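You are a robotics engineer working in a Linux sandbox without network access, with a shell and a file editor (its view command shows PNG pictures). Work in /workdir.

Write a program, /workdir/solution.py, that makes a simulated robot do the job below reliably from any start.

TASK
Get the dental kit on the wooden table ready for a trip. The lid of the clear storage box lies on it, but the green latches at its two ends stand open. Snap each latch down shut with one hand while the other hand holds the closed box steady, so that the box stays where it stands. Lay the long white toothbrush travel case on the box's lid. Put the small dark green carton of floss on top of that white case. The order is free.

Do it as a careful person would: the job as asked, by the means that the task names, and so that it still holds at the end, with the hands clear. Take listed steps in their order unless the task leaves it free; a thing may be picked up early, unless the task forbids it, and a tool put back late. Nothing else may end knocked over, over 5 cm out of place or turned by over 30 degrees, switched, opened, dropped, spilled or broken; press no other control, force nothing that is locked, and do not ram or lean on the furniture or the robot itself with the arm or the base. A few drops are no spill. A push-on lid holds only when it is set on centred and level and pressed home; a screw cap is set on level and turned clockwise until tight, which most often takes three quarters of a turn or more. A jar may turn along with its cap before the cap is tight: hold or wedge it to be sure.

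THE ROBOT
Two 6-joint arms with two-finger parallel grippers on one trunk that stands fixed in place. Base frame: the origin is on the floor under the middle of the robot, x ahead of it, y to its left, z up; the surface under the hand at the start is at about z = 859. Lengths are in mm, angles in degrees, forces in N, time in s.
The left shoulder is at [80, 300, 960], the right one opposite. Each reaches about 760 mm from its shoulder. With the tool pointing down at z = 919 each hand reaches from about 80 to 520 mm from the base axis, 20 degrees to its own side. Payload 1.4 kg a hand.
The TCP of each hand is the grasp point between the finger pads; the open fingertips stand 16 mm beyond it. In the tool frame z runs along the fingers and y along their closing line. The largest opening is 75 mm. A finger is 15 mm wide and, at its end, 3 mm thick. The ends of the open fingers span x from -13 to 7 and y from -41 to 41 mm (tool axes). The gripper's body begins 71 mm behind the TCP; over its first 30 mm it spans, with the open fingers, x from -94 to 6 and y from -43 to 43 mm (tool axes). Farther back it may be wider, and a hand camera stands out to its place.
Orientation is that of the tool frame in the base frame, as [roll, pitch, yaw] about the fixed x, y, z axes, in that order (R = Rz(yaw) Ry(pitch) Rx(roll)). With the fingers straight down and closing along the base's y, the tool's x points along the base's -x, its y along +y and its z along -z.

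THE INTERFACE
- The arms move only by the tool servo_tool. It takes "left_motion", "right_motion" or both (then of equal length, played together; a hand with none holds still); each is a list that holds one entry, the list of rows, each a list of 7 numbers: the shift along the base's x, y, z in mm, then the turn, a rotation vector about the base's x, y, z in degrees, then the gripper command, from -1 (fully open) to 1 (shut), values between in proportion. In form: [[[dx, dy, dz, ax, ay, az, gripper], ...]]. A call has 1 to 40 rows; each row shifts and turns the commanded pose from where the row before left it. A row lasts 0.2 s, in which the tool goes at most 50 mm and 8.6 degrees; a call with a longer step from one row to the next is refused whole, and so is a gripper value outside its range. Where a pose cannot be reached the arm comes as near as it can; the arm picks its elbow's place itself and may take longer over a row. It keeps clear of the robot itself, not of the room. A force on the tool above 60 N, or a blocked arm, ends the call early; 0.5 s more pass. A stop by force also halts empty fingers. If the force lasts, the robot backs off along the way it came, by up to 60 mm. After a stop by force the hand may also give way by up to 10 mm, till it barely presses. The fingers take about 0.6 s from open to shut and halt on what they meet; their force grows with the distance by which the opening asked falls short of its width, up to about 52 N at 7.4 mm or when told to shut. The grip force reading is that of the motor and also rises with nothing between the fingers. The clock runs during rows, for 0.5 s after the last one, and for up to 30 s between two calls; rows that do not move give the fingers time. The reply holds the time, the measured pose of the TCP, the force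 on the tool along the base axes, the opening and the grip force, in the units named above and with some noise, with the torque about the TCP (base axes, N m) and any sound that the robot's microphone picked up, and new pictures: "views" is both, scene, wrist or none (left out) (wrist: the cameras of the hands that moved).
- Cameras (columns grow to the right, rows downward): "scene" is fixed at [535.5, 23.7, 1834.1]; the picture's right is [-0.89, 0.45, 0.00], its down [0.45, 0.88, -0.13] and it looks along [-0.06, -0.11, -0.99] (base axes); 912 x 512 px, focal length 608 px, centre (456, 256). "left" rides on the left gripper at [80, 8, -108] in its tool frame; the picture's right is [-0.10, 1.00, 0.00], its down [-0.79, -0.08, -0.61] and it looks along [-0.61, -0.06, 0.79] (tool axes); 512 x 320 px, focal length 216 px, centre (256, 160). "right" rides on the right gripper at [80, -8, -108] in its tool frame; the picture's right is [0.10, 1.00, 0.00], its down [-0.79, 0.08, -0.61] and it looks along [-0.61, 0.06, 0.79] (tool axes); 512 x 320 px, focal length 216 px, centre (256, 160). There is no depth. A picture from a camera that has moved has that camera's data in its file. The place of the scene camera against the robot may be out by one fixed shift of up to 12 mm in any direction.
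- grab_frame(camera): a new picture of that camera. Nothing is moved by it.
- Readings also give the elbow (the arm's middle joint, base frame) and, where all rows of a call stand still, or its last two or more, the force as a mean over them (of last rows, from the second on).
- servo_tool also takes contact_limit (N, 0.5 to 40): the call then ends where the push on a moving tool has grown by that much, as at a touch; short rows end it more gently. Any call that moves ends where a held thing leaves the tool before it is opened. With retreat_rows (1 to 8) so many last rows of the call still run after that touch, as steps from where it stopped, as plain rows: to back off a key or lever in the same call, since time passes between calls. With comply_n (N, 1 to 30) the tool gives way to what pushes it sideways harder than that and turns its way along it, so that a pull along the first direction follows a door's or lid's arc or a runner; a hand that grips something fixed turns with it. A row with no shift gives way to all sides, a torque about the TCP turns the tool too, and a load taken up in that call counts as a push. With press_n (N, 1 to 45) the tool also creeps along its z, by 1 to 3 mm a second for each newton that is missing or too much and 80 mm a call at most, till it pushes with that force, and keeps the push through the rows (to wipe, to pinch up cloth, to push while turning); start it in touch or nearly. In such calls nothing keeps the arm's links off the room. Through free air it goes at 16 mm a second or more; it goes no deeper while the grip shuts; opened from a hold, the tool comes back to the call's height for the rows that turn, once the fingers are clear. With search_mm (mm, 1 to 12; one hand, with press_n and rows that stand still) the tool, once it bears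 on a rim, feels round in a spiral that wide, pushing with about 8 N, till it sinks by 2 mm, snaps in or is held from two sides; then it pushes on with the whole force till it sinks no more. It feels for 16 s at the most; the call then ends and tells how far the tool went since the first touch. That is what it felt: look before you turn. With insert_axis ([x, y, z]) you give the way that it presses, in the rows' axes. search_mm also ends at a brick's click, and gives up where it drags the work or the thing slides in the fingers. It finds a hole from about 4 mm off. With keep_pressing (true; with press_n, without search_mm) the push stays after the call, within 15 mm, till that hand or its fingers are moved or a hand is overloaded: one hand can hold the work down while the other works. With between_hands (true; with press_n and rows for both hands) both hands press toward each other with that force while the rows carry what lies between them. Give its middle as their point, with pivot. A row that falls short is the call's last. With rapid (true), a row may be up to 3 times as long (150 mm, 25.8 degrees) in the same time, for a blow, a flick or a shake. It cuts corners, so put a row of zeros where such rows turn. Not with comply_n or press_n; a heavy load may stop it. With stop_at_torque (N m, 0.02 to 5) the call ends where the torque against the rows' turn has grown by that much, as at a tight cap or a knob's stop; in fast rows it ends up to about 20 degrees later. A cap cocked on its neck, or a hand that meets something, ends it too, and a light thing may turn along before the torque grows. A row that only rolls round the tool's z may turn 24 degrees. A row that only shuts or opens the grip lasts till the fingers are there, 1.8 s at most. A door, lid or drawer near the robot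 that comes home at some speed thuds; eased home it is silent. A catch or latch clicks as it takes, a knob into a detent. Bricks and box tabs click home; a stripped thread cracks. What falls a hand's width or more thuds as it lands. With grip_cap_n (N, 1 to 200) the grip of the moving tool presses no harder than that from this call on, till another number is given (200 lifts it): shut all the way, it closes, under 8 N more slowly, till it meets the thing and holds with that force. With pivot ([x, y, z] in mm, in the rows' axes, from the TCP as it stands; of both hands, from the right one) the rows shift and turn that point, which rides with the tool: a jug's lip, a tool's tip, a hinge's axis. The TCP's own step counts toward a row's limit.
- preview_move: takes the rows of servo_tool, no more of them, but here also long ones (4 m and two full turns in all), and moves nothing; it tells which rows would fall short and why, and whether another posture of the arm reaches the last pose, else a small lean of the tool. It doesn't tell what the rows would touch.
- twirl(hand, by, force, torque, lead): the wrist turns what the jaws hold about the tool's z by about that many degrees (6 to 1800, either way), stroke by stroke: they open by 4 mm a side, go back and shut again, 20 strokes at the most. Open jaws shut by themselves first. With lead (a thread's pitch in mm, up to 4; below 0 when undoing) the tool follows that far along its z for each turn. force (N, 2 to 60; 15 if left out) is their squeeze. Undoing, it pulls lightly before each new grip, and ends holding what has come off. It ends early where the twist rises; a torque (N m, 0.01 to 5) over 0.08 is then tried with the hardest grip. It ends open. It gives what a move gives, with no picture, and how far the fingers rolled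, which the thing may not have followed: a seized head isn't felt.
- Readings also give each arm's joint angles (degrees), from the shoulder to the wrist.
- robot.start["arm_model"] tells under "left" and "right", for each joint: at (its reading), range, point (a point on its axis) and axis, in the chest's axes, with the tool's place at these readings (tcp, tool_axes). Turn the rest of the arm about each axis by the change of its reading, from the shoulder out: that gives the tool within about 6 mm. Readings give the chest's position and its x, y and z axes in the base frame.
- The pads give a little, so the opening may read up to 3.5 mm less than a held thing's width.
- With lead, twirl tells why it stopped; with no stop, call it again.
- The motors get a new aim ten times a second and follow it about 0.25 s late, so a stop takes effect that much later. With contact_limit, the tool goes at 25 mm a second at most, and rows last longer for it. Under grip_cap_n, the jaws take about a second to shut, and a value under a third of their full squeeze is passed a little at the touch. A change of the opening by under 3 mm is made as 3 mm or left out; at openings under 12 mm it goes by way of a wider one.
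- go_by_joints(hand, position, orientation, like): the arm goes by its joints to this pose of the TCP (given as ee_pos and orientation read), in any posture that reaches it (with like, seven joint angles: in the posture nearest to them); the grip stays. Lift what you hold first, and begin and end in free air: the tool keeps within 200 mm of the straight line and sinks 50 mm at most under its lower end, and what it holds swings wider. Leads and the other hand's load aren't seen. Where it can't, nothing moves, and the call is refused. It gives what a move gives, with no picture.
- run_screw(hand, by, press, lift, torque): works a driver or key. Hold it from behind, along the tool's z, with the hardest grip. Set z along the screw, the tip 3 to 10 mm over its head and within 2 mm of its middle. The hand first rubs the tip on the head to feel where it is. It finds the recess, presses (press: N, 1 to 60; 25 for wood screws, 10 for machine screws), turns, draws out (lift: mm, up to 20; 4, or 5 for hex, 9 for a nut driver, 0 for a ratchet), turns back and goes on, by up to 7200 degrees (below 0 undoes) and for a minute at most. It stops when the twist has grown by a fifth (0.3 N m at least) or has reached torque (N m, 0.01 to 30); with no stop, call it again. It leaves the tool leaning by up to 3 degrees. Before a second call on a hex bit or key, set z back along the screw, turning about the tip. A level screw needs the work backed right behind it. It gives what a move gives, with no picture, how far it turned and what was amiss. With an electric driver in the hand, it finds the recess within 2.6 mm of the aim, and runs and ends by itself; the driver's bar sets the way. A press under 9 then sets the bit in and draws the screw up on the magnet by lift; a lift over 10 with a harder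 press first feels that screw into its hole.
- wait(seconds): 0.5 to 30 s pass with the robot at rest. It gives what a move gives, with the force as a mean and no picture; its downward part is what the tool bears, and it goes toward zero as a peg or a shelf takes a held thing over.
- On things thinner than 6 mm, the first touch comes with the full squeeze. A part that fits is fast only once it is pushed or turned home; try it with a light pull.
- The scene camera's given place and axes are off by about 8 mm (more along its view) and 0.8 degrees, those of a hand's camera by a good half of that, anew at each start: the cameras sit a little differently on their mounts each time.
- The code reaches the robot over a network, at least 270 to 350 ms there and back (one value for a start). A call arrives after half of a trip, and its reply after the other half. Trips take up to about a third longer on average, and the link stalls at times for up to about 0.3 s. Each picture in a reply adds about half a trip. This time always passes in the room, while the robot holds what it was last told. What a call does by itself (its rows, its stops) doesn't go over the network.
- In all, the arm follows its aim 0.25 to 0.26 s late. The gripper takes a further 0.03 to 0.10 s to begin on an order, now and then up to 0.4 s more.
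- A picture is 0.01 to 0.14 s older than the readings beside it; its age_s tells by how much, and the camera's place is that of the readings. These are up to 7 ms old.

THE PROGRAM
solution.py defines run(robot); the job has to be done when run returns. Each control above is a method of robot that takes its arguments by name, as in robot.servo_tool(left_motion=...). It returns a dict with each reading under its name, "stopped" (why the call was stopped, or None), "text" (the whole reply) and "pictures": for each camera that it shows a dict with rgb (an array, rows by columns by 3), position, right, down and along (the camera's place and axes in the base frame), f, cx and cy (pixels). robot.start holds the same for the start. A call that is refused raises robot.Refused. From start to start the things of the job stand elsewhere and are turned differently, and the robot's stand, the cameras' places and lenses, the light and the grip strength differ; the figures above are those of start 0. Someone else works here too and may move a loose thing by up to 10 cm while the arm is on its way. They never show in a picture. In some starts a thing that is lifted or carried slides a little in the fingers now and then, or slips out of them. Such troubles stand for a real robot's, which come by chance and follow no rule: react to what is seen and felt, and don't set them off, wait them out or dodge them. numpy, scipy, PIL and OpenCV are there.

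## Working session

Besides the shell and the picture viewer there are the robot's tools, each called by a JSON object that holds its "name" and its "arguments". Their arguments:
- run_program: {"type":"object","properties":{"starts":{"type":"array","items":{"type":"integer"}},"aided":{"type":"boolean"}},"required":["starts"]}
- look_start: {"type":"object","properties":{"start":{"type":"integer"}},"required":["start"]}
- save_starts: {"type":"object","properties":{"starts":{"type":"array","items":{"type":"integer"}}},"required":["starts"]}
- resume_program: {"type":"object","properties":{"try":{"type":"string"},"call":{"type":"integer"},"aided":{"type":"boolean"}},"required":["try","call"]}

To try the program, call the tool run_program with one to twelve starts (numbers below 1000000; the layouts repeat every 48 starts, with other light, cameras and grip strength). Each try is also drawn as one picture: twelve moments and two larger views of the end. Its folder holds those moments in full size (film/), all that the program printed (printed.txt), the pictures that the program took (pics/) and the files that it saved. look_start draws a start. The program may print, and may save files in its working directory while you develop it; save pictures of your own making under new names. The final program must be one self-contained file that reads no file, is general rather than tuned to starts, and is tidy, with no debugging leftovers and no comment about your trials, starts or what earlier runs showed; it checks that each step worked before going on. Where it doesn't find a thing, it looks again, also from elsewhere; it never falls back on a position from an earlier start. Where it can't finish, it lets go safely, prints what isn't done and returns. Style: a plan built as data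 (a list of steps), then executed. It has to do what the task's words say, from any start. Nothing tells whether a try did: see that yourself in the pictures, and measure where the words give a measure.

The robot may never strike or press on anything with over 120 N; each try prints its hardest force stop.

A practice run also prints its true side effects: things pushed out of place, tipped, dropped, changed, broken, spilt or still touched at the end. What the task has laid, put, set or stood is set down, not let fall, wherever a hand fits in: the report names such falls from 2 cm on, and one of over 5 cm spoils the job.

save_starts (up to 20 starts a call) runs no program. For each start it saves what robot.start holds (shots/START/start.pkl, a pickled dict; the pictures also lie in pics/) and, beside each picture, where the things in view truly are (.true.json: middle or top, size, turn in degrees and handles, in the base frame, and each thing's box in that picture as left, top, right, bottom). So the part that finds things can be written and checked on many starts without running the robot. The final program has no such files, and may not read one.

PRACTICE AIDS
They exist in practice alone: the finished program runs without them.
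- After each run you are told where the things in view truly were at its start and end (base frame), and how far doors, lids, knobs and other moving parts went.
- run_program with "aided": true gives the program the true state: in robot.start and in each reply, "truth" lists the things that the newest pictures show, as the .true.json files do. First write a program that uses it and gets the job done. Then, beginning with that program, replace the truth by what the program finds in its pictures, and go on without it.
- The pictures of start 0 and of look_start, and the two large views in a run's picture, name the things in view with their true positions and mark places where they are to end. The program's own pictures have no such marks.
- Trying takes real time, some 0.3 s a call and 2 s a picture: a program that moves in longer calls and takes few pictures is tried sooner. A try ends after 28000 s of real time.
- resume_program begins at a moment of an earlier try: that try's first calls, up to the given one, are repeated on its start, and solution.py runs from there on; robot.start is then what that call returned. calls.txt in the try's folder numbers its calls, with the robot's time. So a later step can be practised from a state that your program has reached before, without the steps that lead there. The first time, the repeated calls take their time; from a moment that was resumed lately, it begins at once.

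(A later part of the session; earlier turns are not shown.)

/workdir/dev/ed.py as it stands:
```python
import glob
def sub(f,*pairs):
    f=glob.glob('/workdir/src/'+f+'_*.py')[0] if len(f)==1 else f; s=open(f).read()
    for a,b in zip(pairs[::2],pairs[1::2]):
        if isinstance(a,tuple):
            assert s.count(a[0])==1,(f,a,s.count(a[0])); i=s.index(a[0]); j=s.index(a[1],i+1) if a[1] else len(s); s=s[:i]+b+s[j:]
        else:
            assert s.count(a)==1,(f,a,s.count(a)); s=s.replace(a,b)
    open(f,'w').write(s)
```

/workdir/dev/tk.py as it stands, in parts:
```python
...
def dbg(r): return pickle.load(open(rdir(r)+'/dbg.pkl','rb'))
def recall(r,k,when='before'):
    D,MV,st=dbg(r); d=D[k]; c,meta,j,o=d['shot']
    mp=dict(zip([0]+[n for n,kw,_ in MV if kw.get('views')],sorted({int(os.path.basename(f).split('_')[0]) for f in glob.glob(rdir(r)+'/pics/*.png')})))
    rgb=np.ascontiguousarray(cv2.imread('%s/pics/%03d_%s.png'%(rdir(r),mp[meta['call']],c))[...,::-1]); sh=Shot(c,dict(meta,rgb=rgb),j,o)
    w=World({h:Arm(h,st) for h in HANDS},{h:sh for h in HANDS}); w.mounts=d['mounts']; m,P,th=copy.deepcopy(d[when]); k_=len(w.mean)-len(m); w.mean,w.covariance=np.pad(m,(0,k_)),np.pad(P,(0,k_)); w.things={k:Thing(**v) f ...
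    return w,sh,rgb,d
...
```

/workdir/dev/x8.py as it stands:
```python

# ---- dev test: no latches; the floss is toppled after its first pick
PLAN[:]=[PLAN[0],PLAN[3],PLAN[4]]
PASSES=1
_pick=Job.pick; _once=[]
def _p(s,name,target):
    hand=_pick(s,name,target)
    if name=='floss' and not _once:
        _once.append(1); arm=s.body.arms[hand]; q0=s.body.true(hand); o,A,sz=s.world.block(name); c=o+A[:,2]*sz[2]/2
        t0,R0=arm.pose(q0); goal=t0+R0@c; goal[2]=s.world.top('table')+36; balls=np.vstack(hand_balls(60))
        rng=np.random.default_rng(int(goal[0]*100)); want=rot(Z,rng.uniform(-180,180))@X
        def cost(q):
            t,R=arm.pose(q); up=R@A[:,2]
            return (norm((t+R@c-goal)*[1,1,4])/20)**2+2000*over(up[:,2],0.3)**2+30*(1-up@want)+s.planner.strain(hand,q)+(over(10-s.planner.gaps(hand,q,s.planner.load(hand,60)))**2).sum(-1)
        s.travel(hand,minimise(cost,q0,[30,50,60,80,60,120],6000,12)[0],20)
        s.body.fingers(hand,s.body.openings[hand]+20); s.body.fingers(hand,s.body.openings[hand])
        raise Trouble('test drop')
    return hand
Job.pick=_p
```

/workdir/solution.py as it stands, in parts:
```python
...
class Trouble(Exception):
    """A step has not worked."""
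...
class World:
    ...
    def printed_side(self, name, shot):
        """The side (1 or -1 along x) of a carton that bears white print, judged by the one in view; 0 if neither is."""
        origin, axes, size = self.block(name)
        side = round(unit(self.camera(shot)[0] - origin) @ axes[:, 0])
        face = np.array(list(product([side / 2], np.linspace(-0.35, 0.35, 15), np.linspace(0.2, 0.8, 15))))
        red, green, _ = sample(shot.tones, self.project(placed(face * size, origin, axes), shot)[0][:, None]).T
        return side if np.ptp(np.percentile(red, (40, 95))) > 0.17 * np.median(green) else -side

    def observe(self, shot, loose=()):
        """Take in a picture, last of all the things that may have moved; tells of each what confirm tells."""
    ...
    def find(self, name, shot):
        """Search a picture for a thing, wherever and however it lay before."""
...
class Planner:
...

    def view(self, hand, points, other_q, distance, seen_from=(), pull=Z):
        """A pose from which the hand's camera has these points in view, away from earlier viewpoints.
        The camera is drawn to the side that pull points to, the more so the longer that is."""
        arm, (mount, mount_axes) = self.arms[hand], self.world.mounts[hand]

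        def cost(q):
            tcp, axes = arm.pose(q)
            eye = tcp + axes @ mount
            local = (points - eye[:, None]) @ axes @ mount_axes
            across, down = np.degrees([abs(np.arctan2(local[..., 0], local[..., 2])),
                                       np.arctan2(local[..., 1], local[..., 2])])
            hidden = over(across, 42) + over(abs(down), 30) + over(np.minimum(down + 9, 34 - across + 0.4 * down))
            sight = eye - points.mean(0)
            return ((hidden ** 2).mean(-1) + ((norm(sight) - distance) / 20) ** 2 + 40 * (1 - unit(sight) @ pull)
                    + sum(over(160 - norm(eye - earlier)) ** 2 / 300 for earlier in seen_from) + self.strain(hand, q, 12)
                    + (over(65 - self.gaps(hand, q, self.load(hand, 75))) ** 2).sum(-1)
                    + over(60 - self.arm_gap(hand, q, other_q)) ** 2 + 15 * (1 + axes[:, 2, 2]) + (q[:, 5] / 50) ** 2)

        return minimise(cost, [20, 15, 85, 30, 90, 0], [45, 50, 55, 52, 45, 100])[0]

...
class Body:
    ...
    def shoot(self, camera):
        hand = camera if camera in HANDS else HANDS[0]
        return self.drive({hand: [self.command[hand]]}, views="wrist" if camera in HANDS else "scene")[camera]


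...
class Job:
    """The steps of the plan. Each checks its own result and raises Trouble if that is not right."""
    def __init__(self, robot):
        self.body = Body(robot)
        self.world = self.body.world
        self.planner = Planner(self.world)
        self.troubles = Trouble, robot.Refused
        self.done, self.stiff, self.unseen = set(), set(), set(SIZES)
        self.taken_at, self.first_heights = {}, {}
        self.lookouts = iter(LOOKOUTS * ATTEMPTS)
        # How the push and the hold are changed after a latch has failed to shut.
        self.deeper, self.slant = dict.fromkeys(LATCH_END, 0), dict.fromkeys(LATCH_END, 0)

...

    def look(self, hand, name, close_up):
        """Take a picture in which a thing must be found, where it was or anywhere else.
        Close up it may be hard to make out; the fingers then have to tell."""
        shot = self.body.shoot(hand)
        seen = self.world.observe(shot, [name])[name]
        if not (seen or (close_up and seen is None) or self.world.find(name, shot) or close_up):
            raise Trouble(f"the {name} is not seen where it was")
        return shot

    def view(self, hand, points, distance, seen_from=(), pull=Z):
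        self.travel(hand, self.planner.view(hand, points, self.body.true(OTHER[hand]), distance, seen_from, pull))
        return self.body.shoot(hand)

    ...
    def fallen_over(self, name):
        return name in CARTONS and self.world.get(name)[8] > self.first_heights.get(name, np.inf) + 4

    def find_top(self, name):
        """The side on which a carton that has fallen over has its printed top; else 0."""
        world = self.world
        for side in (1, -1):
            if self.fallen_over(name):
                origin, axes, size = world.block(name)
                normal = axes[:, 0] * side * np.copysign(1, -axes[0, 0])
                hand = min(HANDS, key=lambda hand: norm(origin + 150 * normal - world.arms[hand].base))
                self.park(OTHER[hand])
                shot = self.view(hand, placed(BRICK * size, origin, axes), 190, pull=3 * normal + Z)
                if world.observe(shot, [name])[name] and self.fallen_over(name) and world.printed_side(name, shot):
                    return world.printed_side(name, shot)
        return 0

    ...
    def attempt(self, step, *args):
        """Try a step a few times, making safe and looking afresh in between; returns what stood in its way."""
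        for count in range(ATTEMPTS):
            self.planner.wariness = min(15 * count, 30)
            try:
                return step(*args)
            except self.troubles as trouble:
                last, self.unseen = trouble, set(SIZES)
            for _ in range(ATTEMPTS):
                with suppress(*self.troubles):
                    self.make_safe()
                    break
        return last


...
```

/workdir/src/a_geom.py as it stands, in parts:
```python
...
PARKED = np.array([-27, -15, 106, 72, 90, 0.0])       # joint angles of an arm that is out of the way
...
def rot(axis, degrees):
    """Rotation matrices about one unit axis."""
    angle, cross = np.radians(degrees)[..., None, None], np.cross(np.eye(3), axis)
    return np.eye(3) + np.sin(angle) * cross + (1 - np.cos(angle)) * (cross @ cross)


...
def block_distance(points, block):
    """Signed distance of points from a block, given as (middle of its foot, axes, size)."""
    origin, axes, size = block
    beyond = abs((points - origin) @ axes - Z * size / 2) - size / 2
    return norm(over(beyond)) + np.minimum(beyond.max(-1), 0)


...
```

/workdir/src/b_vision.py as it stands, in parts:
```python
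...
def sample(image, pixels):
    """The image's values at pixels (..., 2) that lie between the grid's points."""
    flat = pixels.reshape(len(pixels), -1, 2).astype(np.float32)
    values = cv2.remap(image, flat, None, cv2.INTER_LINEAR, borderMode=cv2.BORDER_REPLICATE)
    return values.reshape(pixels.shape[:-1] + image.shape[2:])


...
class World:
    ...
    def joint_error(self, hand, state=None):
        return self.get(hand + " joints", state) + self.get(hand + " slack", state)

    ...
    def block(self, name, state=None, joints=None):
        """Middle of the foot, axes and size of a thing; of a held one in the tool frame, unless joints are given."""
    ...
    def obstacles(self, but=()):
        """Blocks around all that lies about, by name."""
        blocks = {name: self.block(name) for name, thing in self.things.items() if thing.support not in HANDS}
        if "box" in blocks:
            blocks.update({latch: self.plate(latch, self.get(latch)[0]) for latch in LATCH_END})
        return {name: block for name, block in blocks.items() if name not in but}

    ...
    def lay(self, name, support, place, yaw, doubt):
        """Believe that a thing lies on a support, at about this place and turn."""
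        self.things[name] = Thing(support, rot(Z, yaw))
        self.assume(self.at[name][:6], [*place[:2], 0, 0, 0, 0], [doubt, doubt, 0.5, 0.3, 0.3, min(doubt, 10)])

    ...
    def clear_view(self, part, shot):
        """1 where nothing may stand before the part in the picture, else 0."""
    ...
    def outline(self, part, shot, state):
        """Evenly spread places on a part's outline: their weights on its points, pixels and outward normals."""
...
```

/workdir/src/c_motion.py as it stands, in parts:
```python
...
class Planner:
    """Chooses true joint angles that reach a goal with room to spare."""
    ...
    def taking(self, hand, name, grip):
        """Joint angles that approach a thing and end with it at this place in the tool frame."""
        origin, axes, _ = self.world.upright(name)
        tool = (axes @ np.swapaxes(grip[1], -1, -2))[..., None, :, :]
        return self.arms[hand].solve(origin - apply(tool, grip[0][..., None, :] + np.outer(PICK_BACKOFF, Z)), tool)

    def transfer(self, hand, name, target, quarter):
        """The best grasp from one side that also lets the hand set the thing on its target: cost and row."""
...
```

View /workdir/dev/z.png

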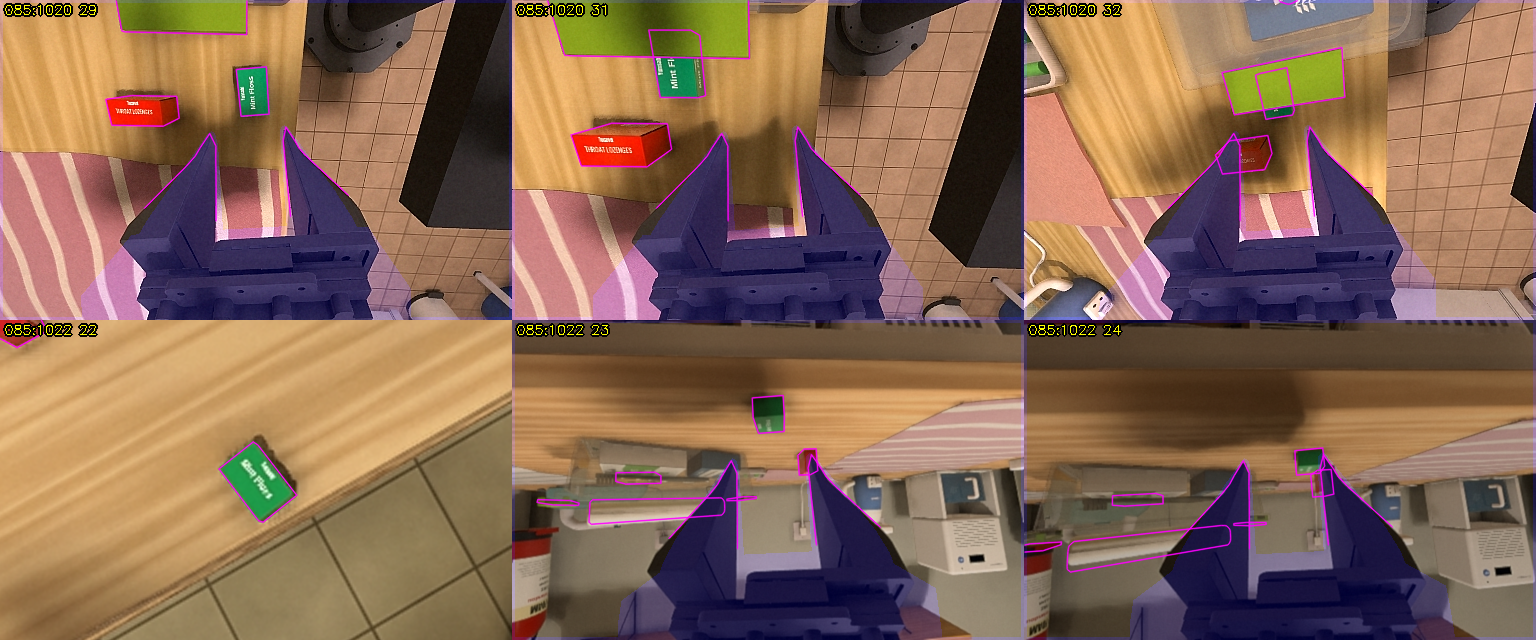

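```bash
cd /workdir/dev; nproc; cat > blk.py <<'E'
from tk import *
from multiprocessing import Pool
def one(a):
    r,seed=a; rng=np.random.default_rng(seed); D=dbg(r)[0]
    k=[k for k,d in enumerate(D) if d['args']==[['floss']] and d['before'][2]['case']['support']=='box'][0]
    w,sh,_,_=recall(r,k); p=Planner(w); o=w.block('floss')[0]
    for _ in range(500):
        at=o+rot(Z,rng.uniform(0,360))@X*rng.uniform(30,100); at[2]=o[2]+10
        if at[0]>385 and 28<min(block_distance(at,b) for b in w.obstacles(['floss']).values())<55: break
    w.lay('floss','table',at,rng.uniform(-180,180),2)
    (c,row),h,q=min((((p.transfer('left','floss','case',q)),'left',q) for q in range(4)),key=lambda x:x[0][0])
    grip,op=p.grip('floss',q,row); out=[]
    for qq in p.taking(h,'floss',grip):
        sh.joints={h:qq-w.joint_error(h),'right':PARKED}; sh.openings={h:op,'right':75}
        out.append(sample(w.clear_view('floss',sh),w.outline('floss',sh,w.mean)[1][:,None]).mean())
    return '%d:%s'%(c,'/'.join('%d'%(10*v) for v in out))
jobs=[('%s:%d'%(r,s),s*7+j) for r,a in(('081',264),('080',252)) for s in range(a,a+12) for j in range(2)]
with Pool(2) as P: print(*P.map(one,jobs))
E
time OMP_NUM_THREADS=1 python3 blk.py
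```

```text
2
31:10/10/10 31:3/0/0 36:10/10/10 35:10/10/10 30:10/10/10 45:7/7/6 32:10/10/10 26:10/10/10 27:10/10/10 109:10/10/10 25:10/10/10 23:10/10/10 28:10/10/10 83:10/10/10 22:7/6/5 167:6/6/3 28:10/10/10 27:10/10/10 27:10/10/10 27:10/10/10 27:10/10/10 29:10/10/10 20:10/10/10 22:10/10/10 20:10/10/10 53:10/9/7 42:10/10/10 25:10/10/10 28:10/10/10 28:10/10/10 22:10/10/10 61:6/5/2 29:10/10/10 29:10/10/10 27:10/10/10 22:10/10/10 27:10/10/10 28:10/10/10 28:10/10/10 28:10/10/10 26:10/10/10 38:10/10/10 31:10/10/10 102:10/7/4 20:10/10/10 28:10/10/10 27:10/10/10 67:10/10/10
real	4m41.013s
user	9m3.256s
sys	0m6.084s
```

```bash
cd /workdir/dev; python3 - <<'E'
from ed import sub
sub('d',('    def look(self, hand, name, close_up):','    def view(self, hand, points'),'''    def look(self, hand, name, close_up):
        """Take a picture in which a thing must be found, where it was or anywhere else.
        Close up, or if the view is still poor in a further attempt, the fingers have to tell."""
        shot = self.body.shoot(hand)
        seen = self.world.observe(shot, [name])[name]
        found = seen or (close_up and seen is None) or self.world.find(name, shot)
        if not (found or close_up or (self.retrying and seen is None)):
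            raise Trouble(f"the {name} is not seen where it was")
        return shot

''',
'''        self.troubles = Trouble, robot.Refused
''','''        self.troubles, self.retrying = (Trouble, robot.Refused), False
''',
'''            self.planner.wariness = min(15 * count, 30)
''','''            self.retrying, self.planner.wariness = count > 0, min(15 * count, 30)
''',
'''                if world.observe(shot, [name])[name] and self.fallen_over(name) and world.printed_side(name, shot):
                    return world.printed_side(name, shot)
''','''                top = world.observe(shot, [name])[name] and self.fallen_over(name) and world.printed_side(name, shot)
                if top:
                    return top
''')
E
sed -i 's/^PASSES=1/PASSES=1; ATTEMPTS=6/' x8.py; cat > x9.py <<'E'
_ft=Job.find_top; _o2=[]
def _f(s,n):
    t=_ft(s,n)
    if t and not _o2: _o2.append(1); return -t
    return t
Job.find_top=_f
E
cd ..; cat src/[a-d]_*.py dev/x8.py dev/x9.py dev/hook.py > solution.py; python3 -m py_compile solution.py
```

```text
(no output)
```

{"name": "run_program", "arguments": {"starts": [1018,1021,1023,1024,1025], "aided": true}}

```text
start 1018: the program ran to its end; ended at 239 s after 96 calls; force stops 0; side effects: none; picture: runs/086_start1018/film.png
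truly, at the start (base frame, mm): clear storage box middle [476.0, 69.0, 889.0], turned 162.0 degrees; clear box front latch middle [525.0, 202.0, 936.0], turned to 90.0 degrees (shut 0.0, open 90.0); clear box back latch middle [437.0, -67.0, 936.0], turned to 90.0 degrees (shut 0.0, open 90.0); toothbrush travel case middle [460.0, -139.0, 870.0], turned -92.0 degrees; clear box lid middle [476.0, 69.0, 930.0], turned 162.0 degrees; mint floss pack middle [446.0, 293.0, 864.0], turned 120.0 degrees; throat lozenges pack middle [552.0, 274.0, 876.0], turned -174.0 degrees; whitening strips box middle [484.0, 140.0, 873.0], turned 162.0 degrees; toothbrush middle [501.0, 48.0, 897.0], turned 162.0 degrees; floss picks box middle [464.0, 31.0, 873.0], turned 162.0 degrees; guest towel middle [668.0, -414.0, 855.0], its own corners [[396.0, -284.0, 855.0], [420.0, -574.0, 858.0], [921.0, -538.0, 855.0], [897.0, -247.0, 856.0]], 100% lying open; rechargeable battery middle [730.0, 202.0, 865.0], turned -88.0 degrees; rechargeable battery middle [733.0, 171.0, 865.0], turned -84.0 degrees; cotton scarf middle [561.0, 630.0, 855.0], its own corners [[282.0, 856.0, 855.0], [339.0, 363.0, 857.0], [837.0, 407.0, 855.0], [780.0, 900.0, 855.0]], 100% lying open; rechargeable battery middle [736.0, 140.0, 865.0], turned -80.0 degrees; battery dish middle [738.0, 124.0, 863.0], turned -84.0 degrees
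truly, at the end (base frame, mm): clear storage box middle [476.0, 69.0, 889.0], turned 162.0 degrees; clear box front latch middle [525.0, 202.0, 936.0], turned to 90.0 degrees (shut 0.0, open 90.0); clear box back latch middle [437.0, -67.0, 936.0], turned to 90.0 degrees (shut 0.0, open 90.0); toothbrush travel case middle [484.0, 67.0, 952.0], turned -21.0 degrees; clear box lid middle [476.0, 69.0, 930.0], turned 162.0 degrees; mint floss pack middle [485.0, 70.0, 978.0], turned 100.0 degrees; throat lozenges pack middle [552.0, 274.0, 876.0], turned -174.0 degrees; whitening strips box middle [484.0, 140.0, 873.0], turned 162.0 degrees; cotton scarf middle [561.0, 630.0, 855.0], its own corners [[282.0, 856.0, 855.0], [339.0, 363.0, 857.0], [837.0, 407.0, 855.0], [780.0, 900.0, 855.0]], 100% lying open; guest towel middle [668.0, -414.0, 855.0], its own corners [[396.0, -284.0, 855.0], [420.0, -574.0, 858.0], [921.0, -538.0, 855.0], [897.0, -247.0, 856.0]], 100% lying open; floss picks box middle [464.0, 31.0, 873.0], turned 162.0 degrees; toothbrush middle [501.0, 48.0, 897.0], turned 162.0 degrees
truly, parts that move: clear box front latch turns from 0 (shut) to 90 (open) degrees: 90 at the start, 90 to 90 on the way, 90 at the end; clear box back latch turns from 0 (shut) to 90 (open) degrees: 90 at the start, 90 to 90 on the way, 90 at the end; battery tester button slides from 0 (shut) to 2 (open) mm: -0 at the start, -0 to -0 on the way, -0 at the end

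start 1021: the program ran to its end; ended at 213 s after 87 calls; force stops 0; side effects: none; picture: runs/086_start1021/film.png
truly, at the start (base frame, mm): clear storage box middle [501.0, -56.0, 902.0], turned 100.0 degrees; clear box front latch middle [642.0, -37.0, 949.0], turned to 90.0 degrees (shut 0.0, open 90.0); clear box back latch middle [362.0, -85.0, 949.0], turned to 90.0 degrees (shut 0.0, open 90.0); toothbrush travel case middle [535.0, -270.0, 883.0], turned -103.0 degrees; clear box lid middle [501.0, -56.0, 942.0], turned 100.0 degrees; mint floss pack middle [535.0, 159.0, 876.0], turned 104.0 degrees; throat lozenges pack middle [564.0, 209.0, 887.0], turned 174.0 degrees; toothbrush middle [494.0, -88.0, 909.0], turned 100.0 degrees; floss picks box middle [462.0, -63.0, 886.0], turned 100.0 degrees; guest towel middle [565.0, -534.0, 867.0], its own corners [[327.0, -350.0, 867.0], [289.0, -639.0, 870.0], [786.0, -708.0, 867.0], [825.0, -419.0, 868.0]], 100% lying open; cotton scarf middle [681.0, 509.0, 867.0], its own corners [[456.0, 789.0, 867.0], [408.0, 295.0, 869.0], [904.0, 233.0, 867.0], [952.0, 727.0, 868.0]], 100% lying open; whitening strips box middle [568.0, -30.0, 886.0], turned 100.0 degrees; battery tester button middle [729.0, -264.0, 887.0], slid to -0.0 (shut 0.0, open 2.0); rechargeable battery middle [756.0, 55.0, 877.0], turned -100.0 degrees; battery tester middle [747.0, -253.0, 878.0], turned -104.0 degrees; rechargeable battery middle [753.0, 24.0, 877.0], turned -96.0 degrees
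truly, at the end (base frame, mm): clear storage box middle [501.0, -56.0, 902.0], turned 100.0 degrees; clear box front latch middle [642.0, -37.0, 949.0], turned to 90.0 degrees (shut 0.0, open 90.0); clear box back latch middle [362.0, -85.0, 949.0], turned to 90.0 degrees (shut 0.0, open 90.0); toothbrush travel case middle [493.0, -58.0, 965.0], turned -77.0 degrees; clear box lid middle [501.0, -56.0, 942.0], turned 100.0 degrees; mint floss pack middle [492.0, -56.0, 991.0], turned -5.0 degrees; guest towel middle [565.0, -534.0, 867.0], its own corners [[327.0, -350.0, 867.0], [289.0, -639.0, 870.0], [786.0, -708.0, 867.0], [825.0, -419.0, 868.0]], 100% lying open; throat lozenges pack middle [564.0, 209.0, 887.0], turned 174.0 degrees; floss picks box middle [462.0, -63.0, 886.0], turned 100.0 degrees
truly, parts that move: clear box front latch turns from 0 (shut) to 90 (open) degrees: 90 at the start, 90 to 90 on the way, 90 at the end; clear box back latch turns from 0 (shut) to 90 (open) degrees: 90 at the start, 90 to 90 on the way, 90 at the end; battery tester button slides from 0 (shut) to 2 (open) mm: -0 at the start, -0 to -0 on the way, -0 at the end

start 1023: the program ran to its end; ended at 426 s after 154 calls; force stops 0; side effects: none; picture: runs/086_start1023/film.png
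truly, at the start (base frame, mm): clear storage box middle [556.0, 134.0, 889.0], turned 117.0 degrees; clear box front latch middle [685.0, 194.0, 936.0], turned to 90.0 degrees (shut 0.0, open 90.0); clear box back latch middle [433.0, 65.0, 936.0], turned to 90.0 degrees (shut 0.0, open 90.0); toothbrush travel case middle [567.0, -122.0, 870.0], turned 105.0 degrees; clear box lid middle [556.0, 134.0, 930.0], turned 117.0 degrees; mint floss pack middle [459.0, 300.0, 863.0], turned 134.0 degrees; throat lozenges pack middle [521.0, 321.0, 873.0], turned -176.0 degrees; floss picks box middle [521.0, 116.0, 873.0], turned 117.0 degrees; whitening strips box middle [612.0, 180.0, 873.0], turned 117.0 degrees; toothbrush middle [559.0, 102.0, 897.0], turned 117.0 degrees; guest towel middle [675.0, -409.0, 855.0], its own corners [[408.0, -270.0, 855.0], [422.0, -561.0, 857.0], [924.0, -540.0, 855.0], [909.0, -249.0, 856.0]], 100% lying open; rechargeable battery middle [757.0, 205.0, 865.0], turned -90.0 degrees; rechargeable battery middle [759.0, 174.0, 865.0], turned -86.0 degrees; cotton scarf middle [601.0, 638.0, 854.0], its own corners [[330.0, 874.0, 855.0], [371.0, 379.0, 856.0], [870.0, 407.0, 855.0], [829.0, 902.0, 855.0]], 100% lying open; battery dish middle [762.0, 127.0, 863.0], turned -86.0 degrees
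truly, at the end (base frame, mm): clear storage box middle [556.0, 134.0, 889.0], turned 117.0 degrees; clear box front latch middle [685.0, 194.0, 936.0], turned to 90.0 degrees (shut 0.0, open 90.0); clear box back latch middle [433.0, 65.0, 936.0], turned to 90.0 degrees (shut 0.0, open 90.0); toothbrush travel case middle [549.0, 100.0, 951.0], turned 130.0 degrees; clear box lid middle [556.0, 134.0, 930.0], turned 117.0 degrees; mint floss pack middle [546.0, 102.0, 977.0], turned 98.0 degrees; throat lozenges pack middle [521.0, 321.0, 873.0], turned -176.0 degrees; floss picks box middle [521.0, 116.0, 873.0], turned 117.0 degrees; toothbrush middle [559.0, 102.0, 897.0], turned 117.0 degrees; whitening strips box middle [612.0, 180.0, 873.0], turned 117.0 degrees; guest towel middle [675.0, -409.0, 855.0], its own corners [[408.0, -270.0, 855.0], [422.0, -561.0, 857.0], [924.0, -540.0, 855.0], [909.0, -249.0, 856.0]], 100% lying open; cotton scarf middle [601.0, 638.0, 854.0], its own corners [[330.0, 874.0, 855.0], [371.0, 379.0, 856.0], [870.0, 407.0, 855.0], [829.0, 902.0, 855.0]], 100% lying open
truly, parts that move: clear box front latch turns from 0 (shut) to 90 (open) degrees: 90 at the start, 90 to 90 on the way, 90 at the end; clear box back latch turns from 0 (shut) to 90 (open) degrees: 90 at the start, 90 to 90 on the way, 90 at the end; battery tester button slides from 0 (shut) to 2 (open) mm: -0 at the start, -0 to -0 on the way, -0 at the end

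start 1024: the program ran to its end; ended at 1198 s after 269 calls; force stops 0; side effects: green pack tipped; picture: runs/086_start1024/film.png
truly, at the start (base frame, mm): clear storage box middle [561.0, 7.0, 891.0], turned 156.0 degrees; clear box front latch middle [622.0, 135.0, 938.0], turned to 90.0 degrees (shut 0.0, open 90.0); clear box back latch middle [508.0, -124.0, 938.0], turned to 90.0 degrees (shut 0.0, open 90.0); toothbrush travel case middle [457.0, -206.0, 873.0], turned 98.0 degrees; clear box lid middle [561.0, 7.0, 932.0], turned 156.0 degrees; mint floss pack middle [571.0, 303.0, 866.0], turned -117.0 degrees; throat lozenges pack middle [598.0, 215.0, 878.0], turned 178.0 degrees; guest towel middle [623.0, -453.0, 857.0], its own corners [[371.0, -288.0, 857.0], [356.0, -579.0, 860.0], [857.0, -609.0, 857.0], [873.0, -317.0, 858.0]], 100% lying open; whitening strips box middle [575.0, 77.0, 875.0], turned 156.0 degrees; floss picks box middle [544.0, -29.0, 875.0], turned 156.0 degrees; toothbrush middle [583.0, -16.0, 899.0], turned 156.0 degrees; battery tester button middle [765.0, -170.0, 876.0], slid to -0.0 (shut 0.0, open 2.0); cotton scarf middle [655.0, 596.0, 857.0], its own corners [[409.0, 858.0, 857.0], [400.0, 361.0, 859.0], [899.0, 339.0, 857.0], [908.0, 835.0, 857.0]], 100% lying open; rechargeable battery middle [766.0, 150.0, 867.0], turned -96.0 degrees; battery tester middle [782.0, -158.0, 867.0], turned -100.0 degrees; rechargeable battery middle [765.0, 119.0, 867.0], turned -92.0 degrees
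truly, at the end (base frame, mm): clear storage box middle [561.0, 7.0, 891.0], turned 156.0 degrees; clear box front latch middle [622.0, 135.0, 938.0], turned to 90.0 degrees (shut 0.0, open 90.0); clear box back latch middle [508.0, -124.0, 938.0], turned to 90.0 degrees (shut 0.0, open 90.0); toothbrush travel case middle [560.0, 8.0, 954.0], turned 150.0 degrees; clear box lid middle [561.0, 7.0, 932.0], turned 156.0 degrees; mint floss pack middle [556.0, 2.0, 985.0], turned -67.0 degrees; guest towel middle [623.0, -453.0, 857.0], its own corners [[371.0, -288.0, 857.0], [356.0, -579.0, 860.0], [857.0, -609.0, 857.0], [873.0, -317.0, 858.0]], 100% lying open; throat lozenges pack middle [598.0, 215.0, 878.0], turned 178.0 degrees
truly, parts that move: clear box front latch turns from 0 (shut) to 90 (open) degrees: 90 at the start, 90 to 90 on the way, 90 at the end; clear box back latch turns from 0 (shut) to 90 (open) degrees: 90 at the start, 90 to 90 on the way, 90 at the end; battery tester button slides from 0 (shut) to 2 (open) mm: -0 at the start, -0 to -0 on the way, -0 at the end
Not done: put the floss on the case (the floss does not stay in one place)

start 1025: the program ran to its end; ended at 213 s after 93 calls; force stops 0; side effects: none; picture: runs/086_start1025/film.png
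truly, at the start (base frame, mm): clear storage box middle [477.0, 16.0, 897.0], turned 173.0 degrees; clear box front latch middle [498.0, 156.0, 944.0], turned to 90.0 degrees (shut 0.0, open 90.0); clear box back latch middle [465.0, -126.0, 944.0], turned to 90.0 degrees (shut 0.0, open 90.0); toothbrush travel case middle [393.0, -229.0, 878.0], turned -58.0 degrees; clear box lid middle [477.0, 16.0, 938.0], turned 173.0 degrees; mint floss pack middle [442.0, 282.0, 872.0], turned 2.0 degrees; throat lozenges pack middle [556.0, 237.0, 882.0], turned 174.0 degrees; guest towel middle [557.0, -505.0, 863.0], its own corners [[318.0, -323.0, 863.0], [282.0, -612.0, 866.0], [779.0, -678.0, 863.0], [815.0, -388.0, 864.0]], 100% lying open; whitening strips box middle [470.0, 87.0, 881.0], turned 173.0 degrees; battery tester button middle [719.0, -234.0, 882.0], slid to -0.0 (shut 0.0, open 2.0); battery tester middle [737.0, -223.0, 873.0], turned -104.0 degrees; floss picks box middle [472.0, -24.0, 881.0], turned 173.0 degrees; toothbrush middle [505.0, 0.0, 905.0], turned 173.0 degrees; rechargeable battery middle [727.0, -69.0, 873.0], turned -92.0 degrees; rechargeable battery middle [730.0, -38.0, 873.0], turned -96.0 degrees; cotton scarf middle [664.0, 538.0, 863.0], its own corners [[438.0, 817.0, 863.0], [393.0, 323.0, 865.0], [889.0, 264.0, 863.0], [934.0, 759.0, 863.0]], 100% lying open
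truly, at the end (base frame, mm): clear storage box middle [477.0, 16.0, 897.0], turned 173.0 degrees; clear box front latch middle [498.0, 156.0, 944.0], turned to 90.0 degrees (shut 0.0, open 90.0); clear box back latch middle [465.0, -126.0, 944.0], turned to 90.0 degrees (shut 0.0, open 90.0); toothbrush travel case middle [474.0, 8.0, 960.0], turned -11.0 degrees; clear box lid middle [477.0, 16.0, 938.0], turned 173.0 degrees; mint floss pack middle [474.0, 8.0, 986.0], turned -77.0 degrees; guest towel middle [557.0, -505.0, 863.0], its own corners [[318.0, -323.0, 863.0], [282.0, -612.0, 866.0], [779.0, -678.0, 863.0], [815.0, -388.0, 864.0]], 100% lying open; throat lozenges pack middle [556.0, 237.0, 882.0], turned 174.0 degrees; whitening strips box middle [470.0, 87.0, 881.0], turned 173.0 degrees; floss picks box middle [472.0, -24.0, 881.0], turned 173.0 degrees
truly, parts that move: clear box front latch turns from 0 (shut) to 90 (open) degrees: 90 at the start, 90 to 90 on the way, 90 at the end; clear box back latch turns from 0 (shut) to 90 (open) degrees: 90 at the start, 90 to 90 on the way, 90 at the end; battery tester button slides from 0 (shut) to 2 (open) mm: -0 at the start, -0 to -0 on the way, -0 at the end
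```

```bash
cd /workdir && ls && ls dev && cat dev/mk.sh && wc -l src/*.py && ls runs 2>/dev/null | tail -5
```

```text
__pycache__
dev
pics
runs
shots
solution.py
src
start0
a1.py
a2.py
a3.py
a4.py
blk.py
col.py
col2.py
e1.py
e1.txt
e10.py
e2.py
e3.py
e4.py
e5.py
e6.py
e7.py
e8.py
e9.py
ed.py
ends.py
ends2.py
feas.py
final_072.py
final_082.py
fits.pkl
fits2.pkl
fl.pkl
fl.sh
geo.py
hook.py
lat.sh
lib0.py
m0.png
m1.png
m2.png
m3.png
m4.png
mk.sh
mock.py
mont.py
prints.py
prints2.py
pu.sh
rep.py
replay.py
show.py
slips.py
src_072
src_082
src_084
src_before_pinch
summ.py
summ2.py
t1.py
t10.py
t11.py
t110.pkl
t110.py
t111.py
t112.pkl
t112.py
t113.py
t114.py
t115.py
t116.py
t117.py
t118.py
t12.py
t13.py
t14.py
t15.py
t16.py
t17.py
t18.py
t19.py
t2.py
t20.py
t21.py
t22.py
t23.py
t24.py
t25.py
t26.py
t27.py
t28.py
t29.py
t3.py
t30.py
t31.py
t32.py
t33.py
t34.py
t4.py
t40.py
t41.py
t42.py
t43.py
t44.py
t45.py
t46.py
t5.py
t6.py
t60.py
t61.py
t62.py
t63.py
t64.py
t65.py
t7.py
t70.py
t71.py
t72.py
t73.py
t74.py
t75.py
t76.py
t77.py
t78.py
t79.py
t8.py
t80.py
t81.py
t82.py
t83.py
t84.py
t85.py
t86.py
t87.py
t88.py
t89.py
t9.py
t90.py
t91.py
t92.py
t93.py
t94.py
t95.py
t96.py
t97.py
t98.py
t99.py
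tip.py
tips.py
tk.py
v1.py
vis0.py
x1.py
x2.py
x3.py
x4.py
x5.py
x6.py
x7.py
x8.py
x9.py
z.png
cd /workdir; cat src/[a-d]_*.py > solution.py; [ "$1" = final ] || cat dev/hook.py >> solution.py; python3 -m py_compile solution.py
  240 src/a_geom.py
  474 src/b_vision.py
  421 src/c_motion.py
  459 src/d_job.py
 1594 total
086_start1018
086_start1021
086_start1023
086_start1024
086_start1025
```

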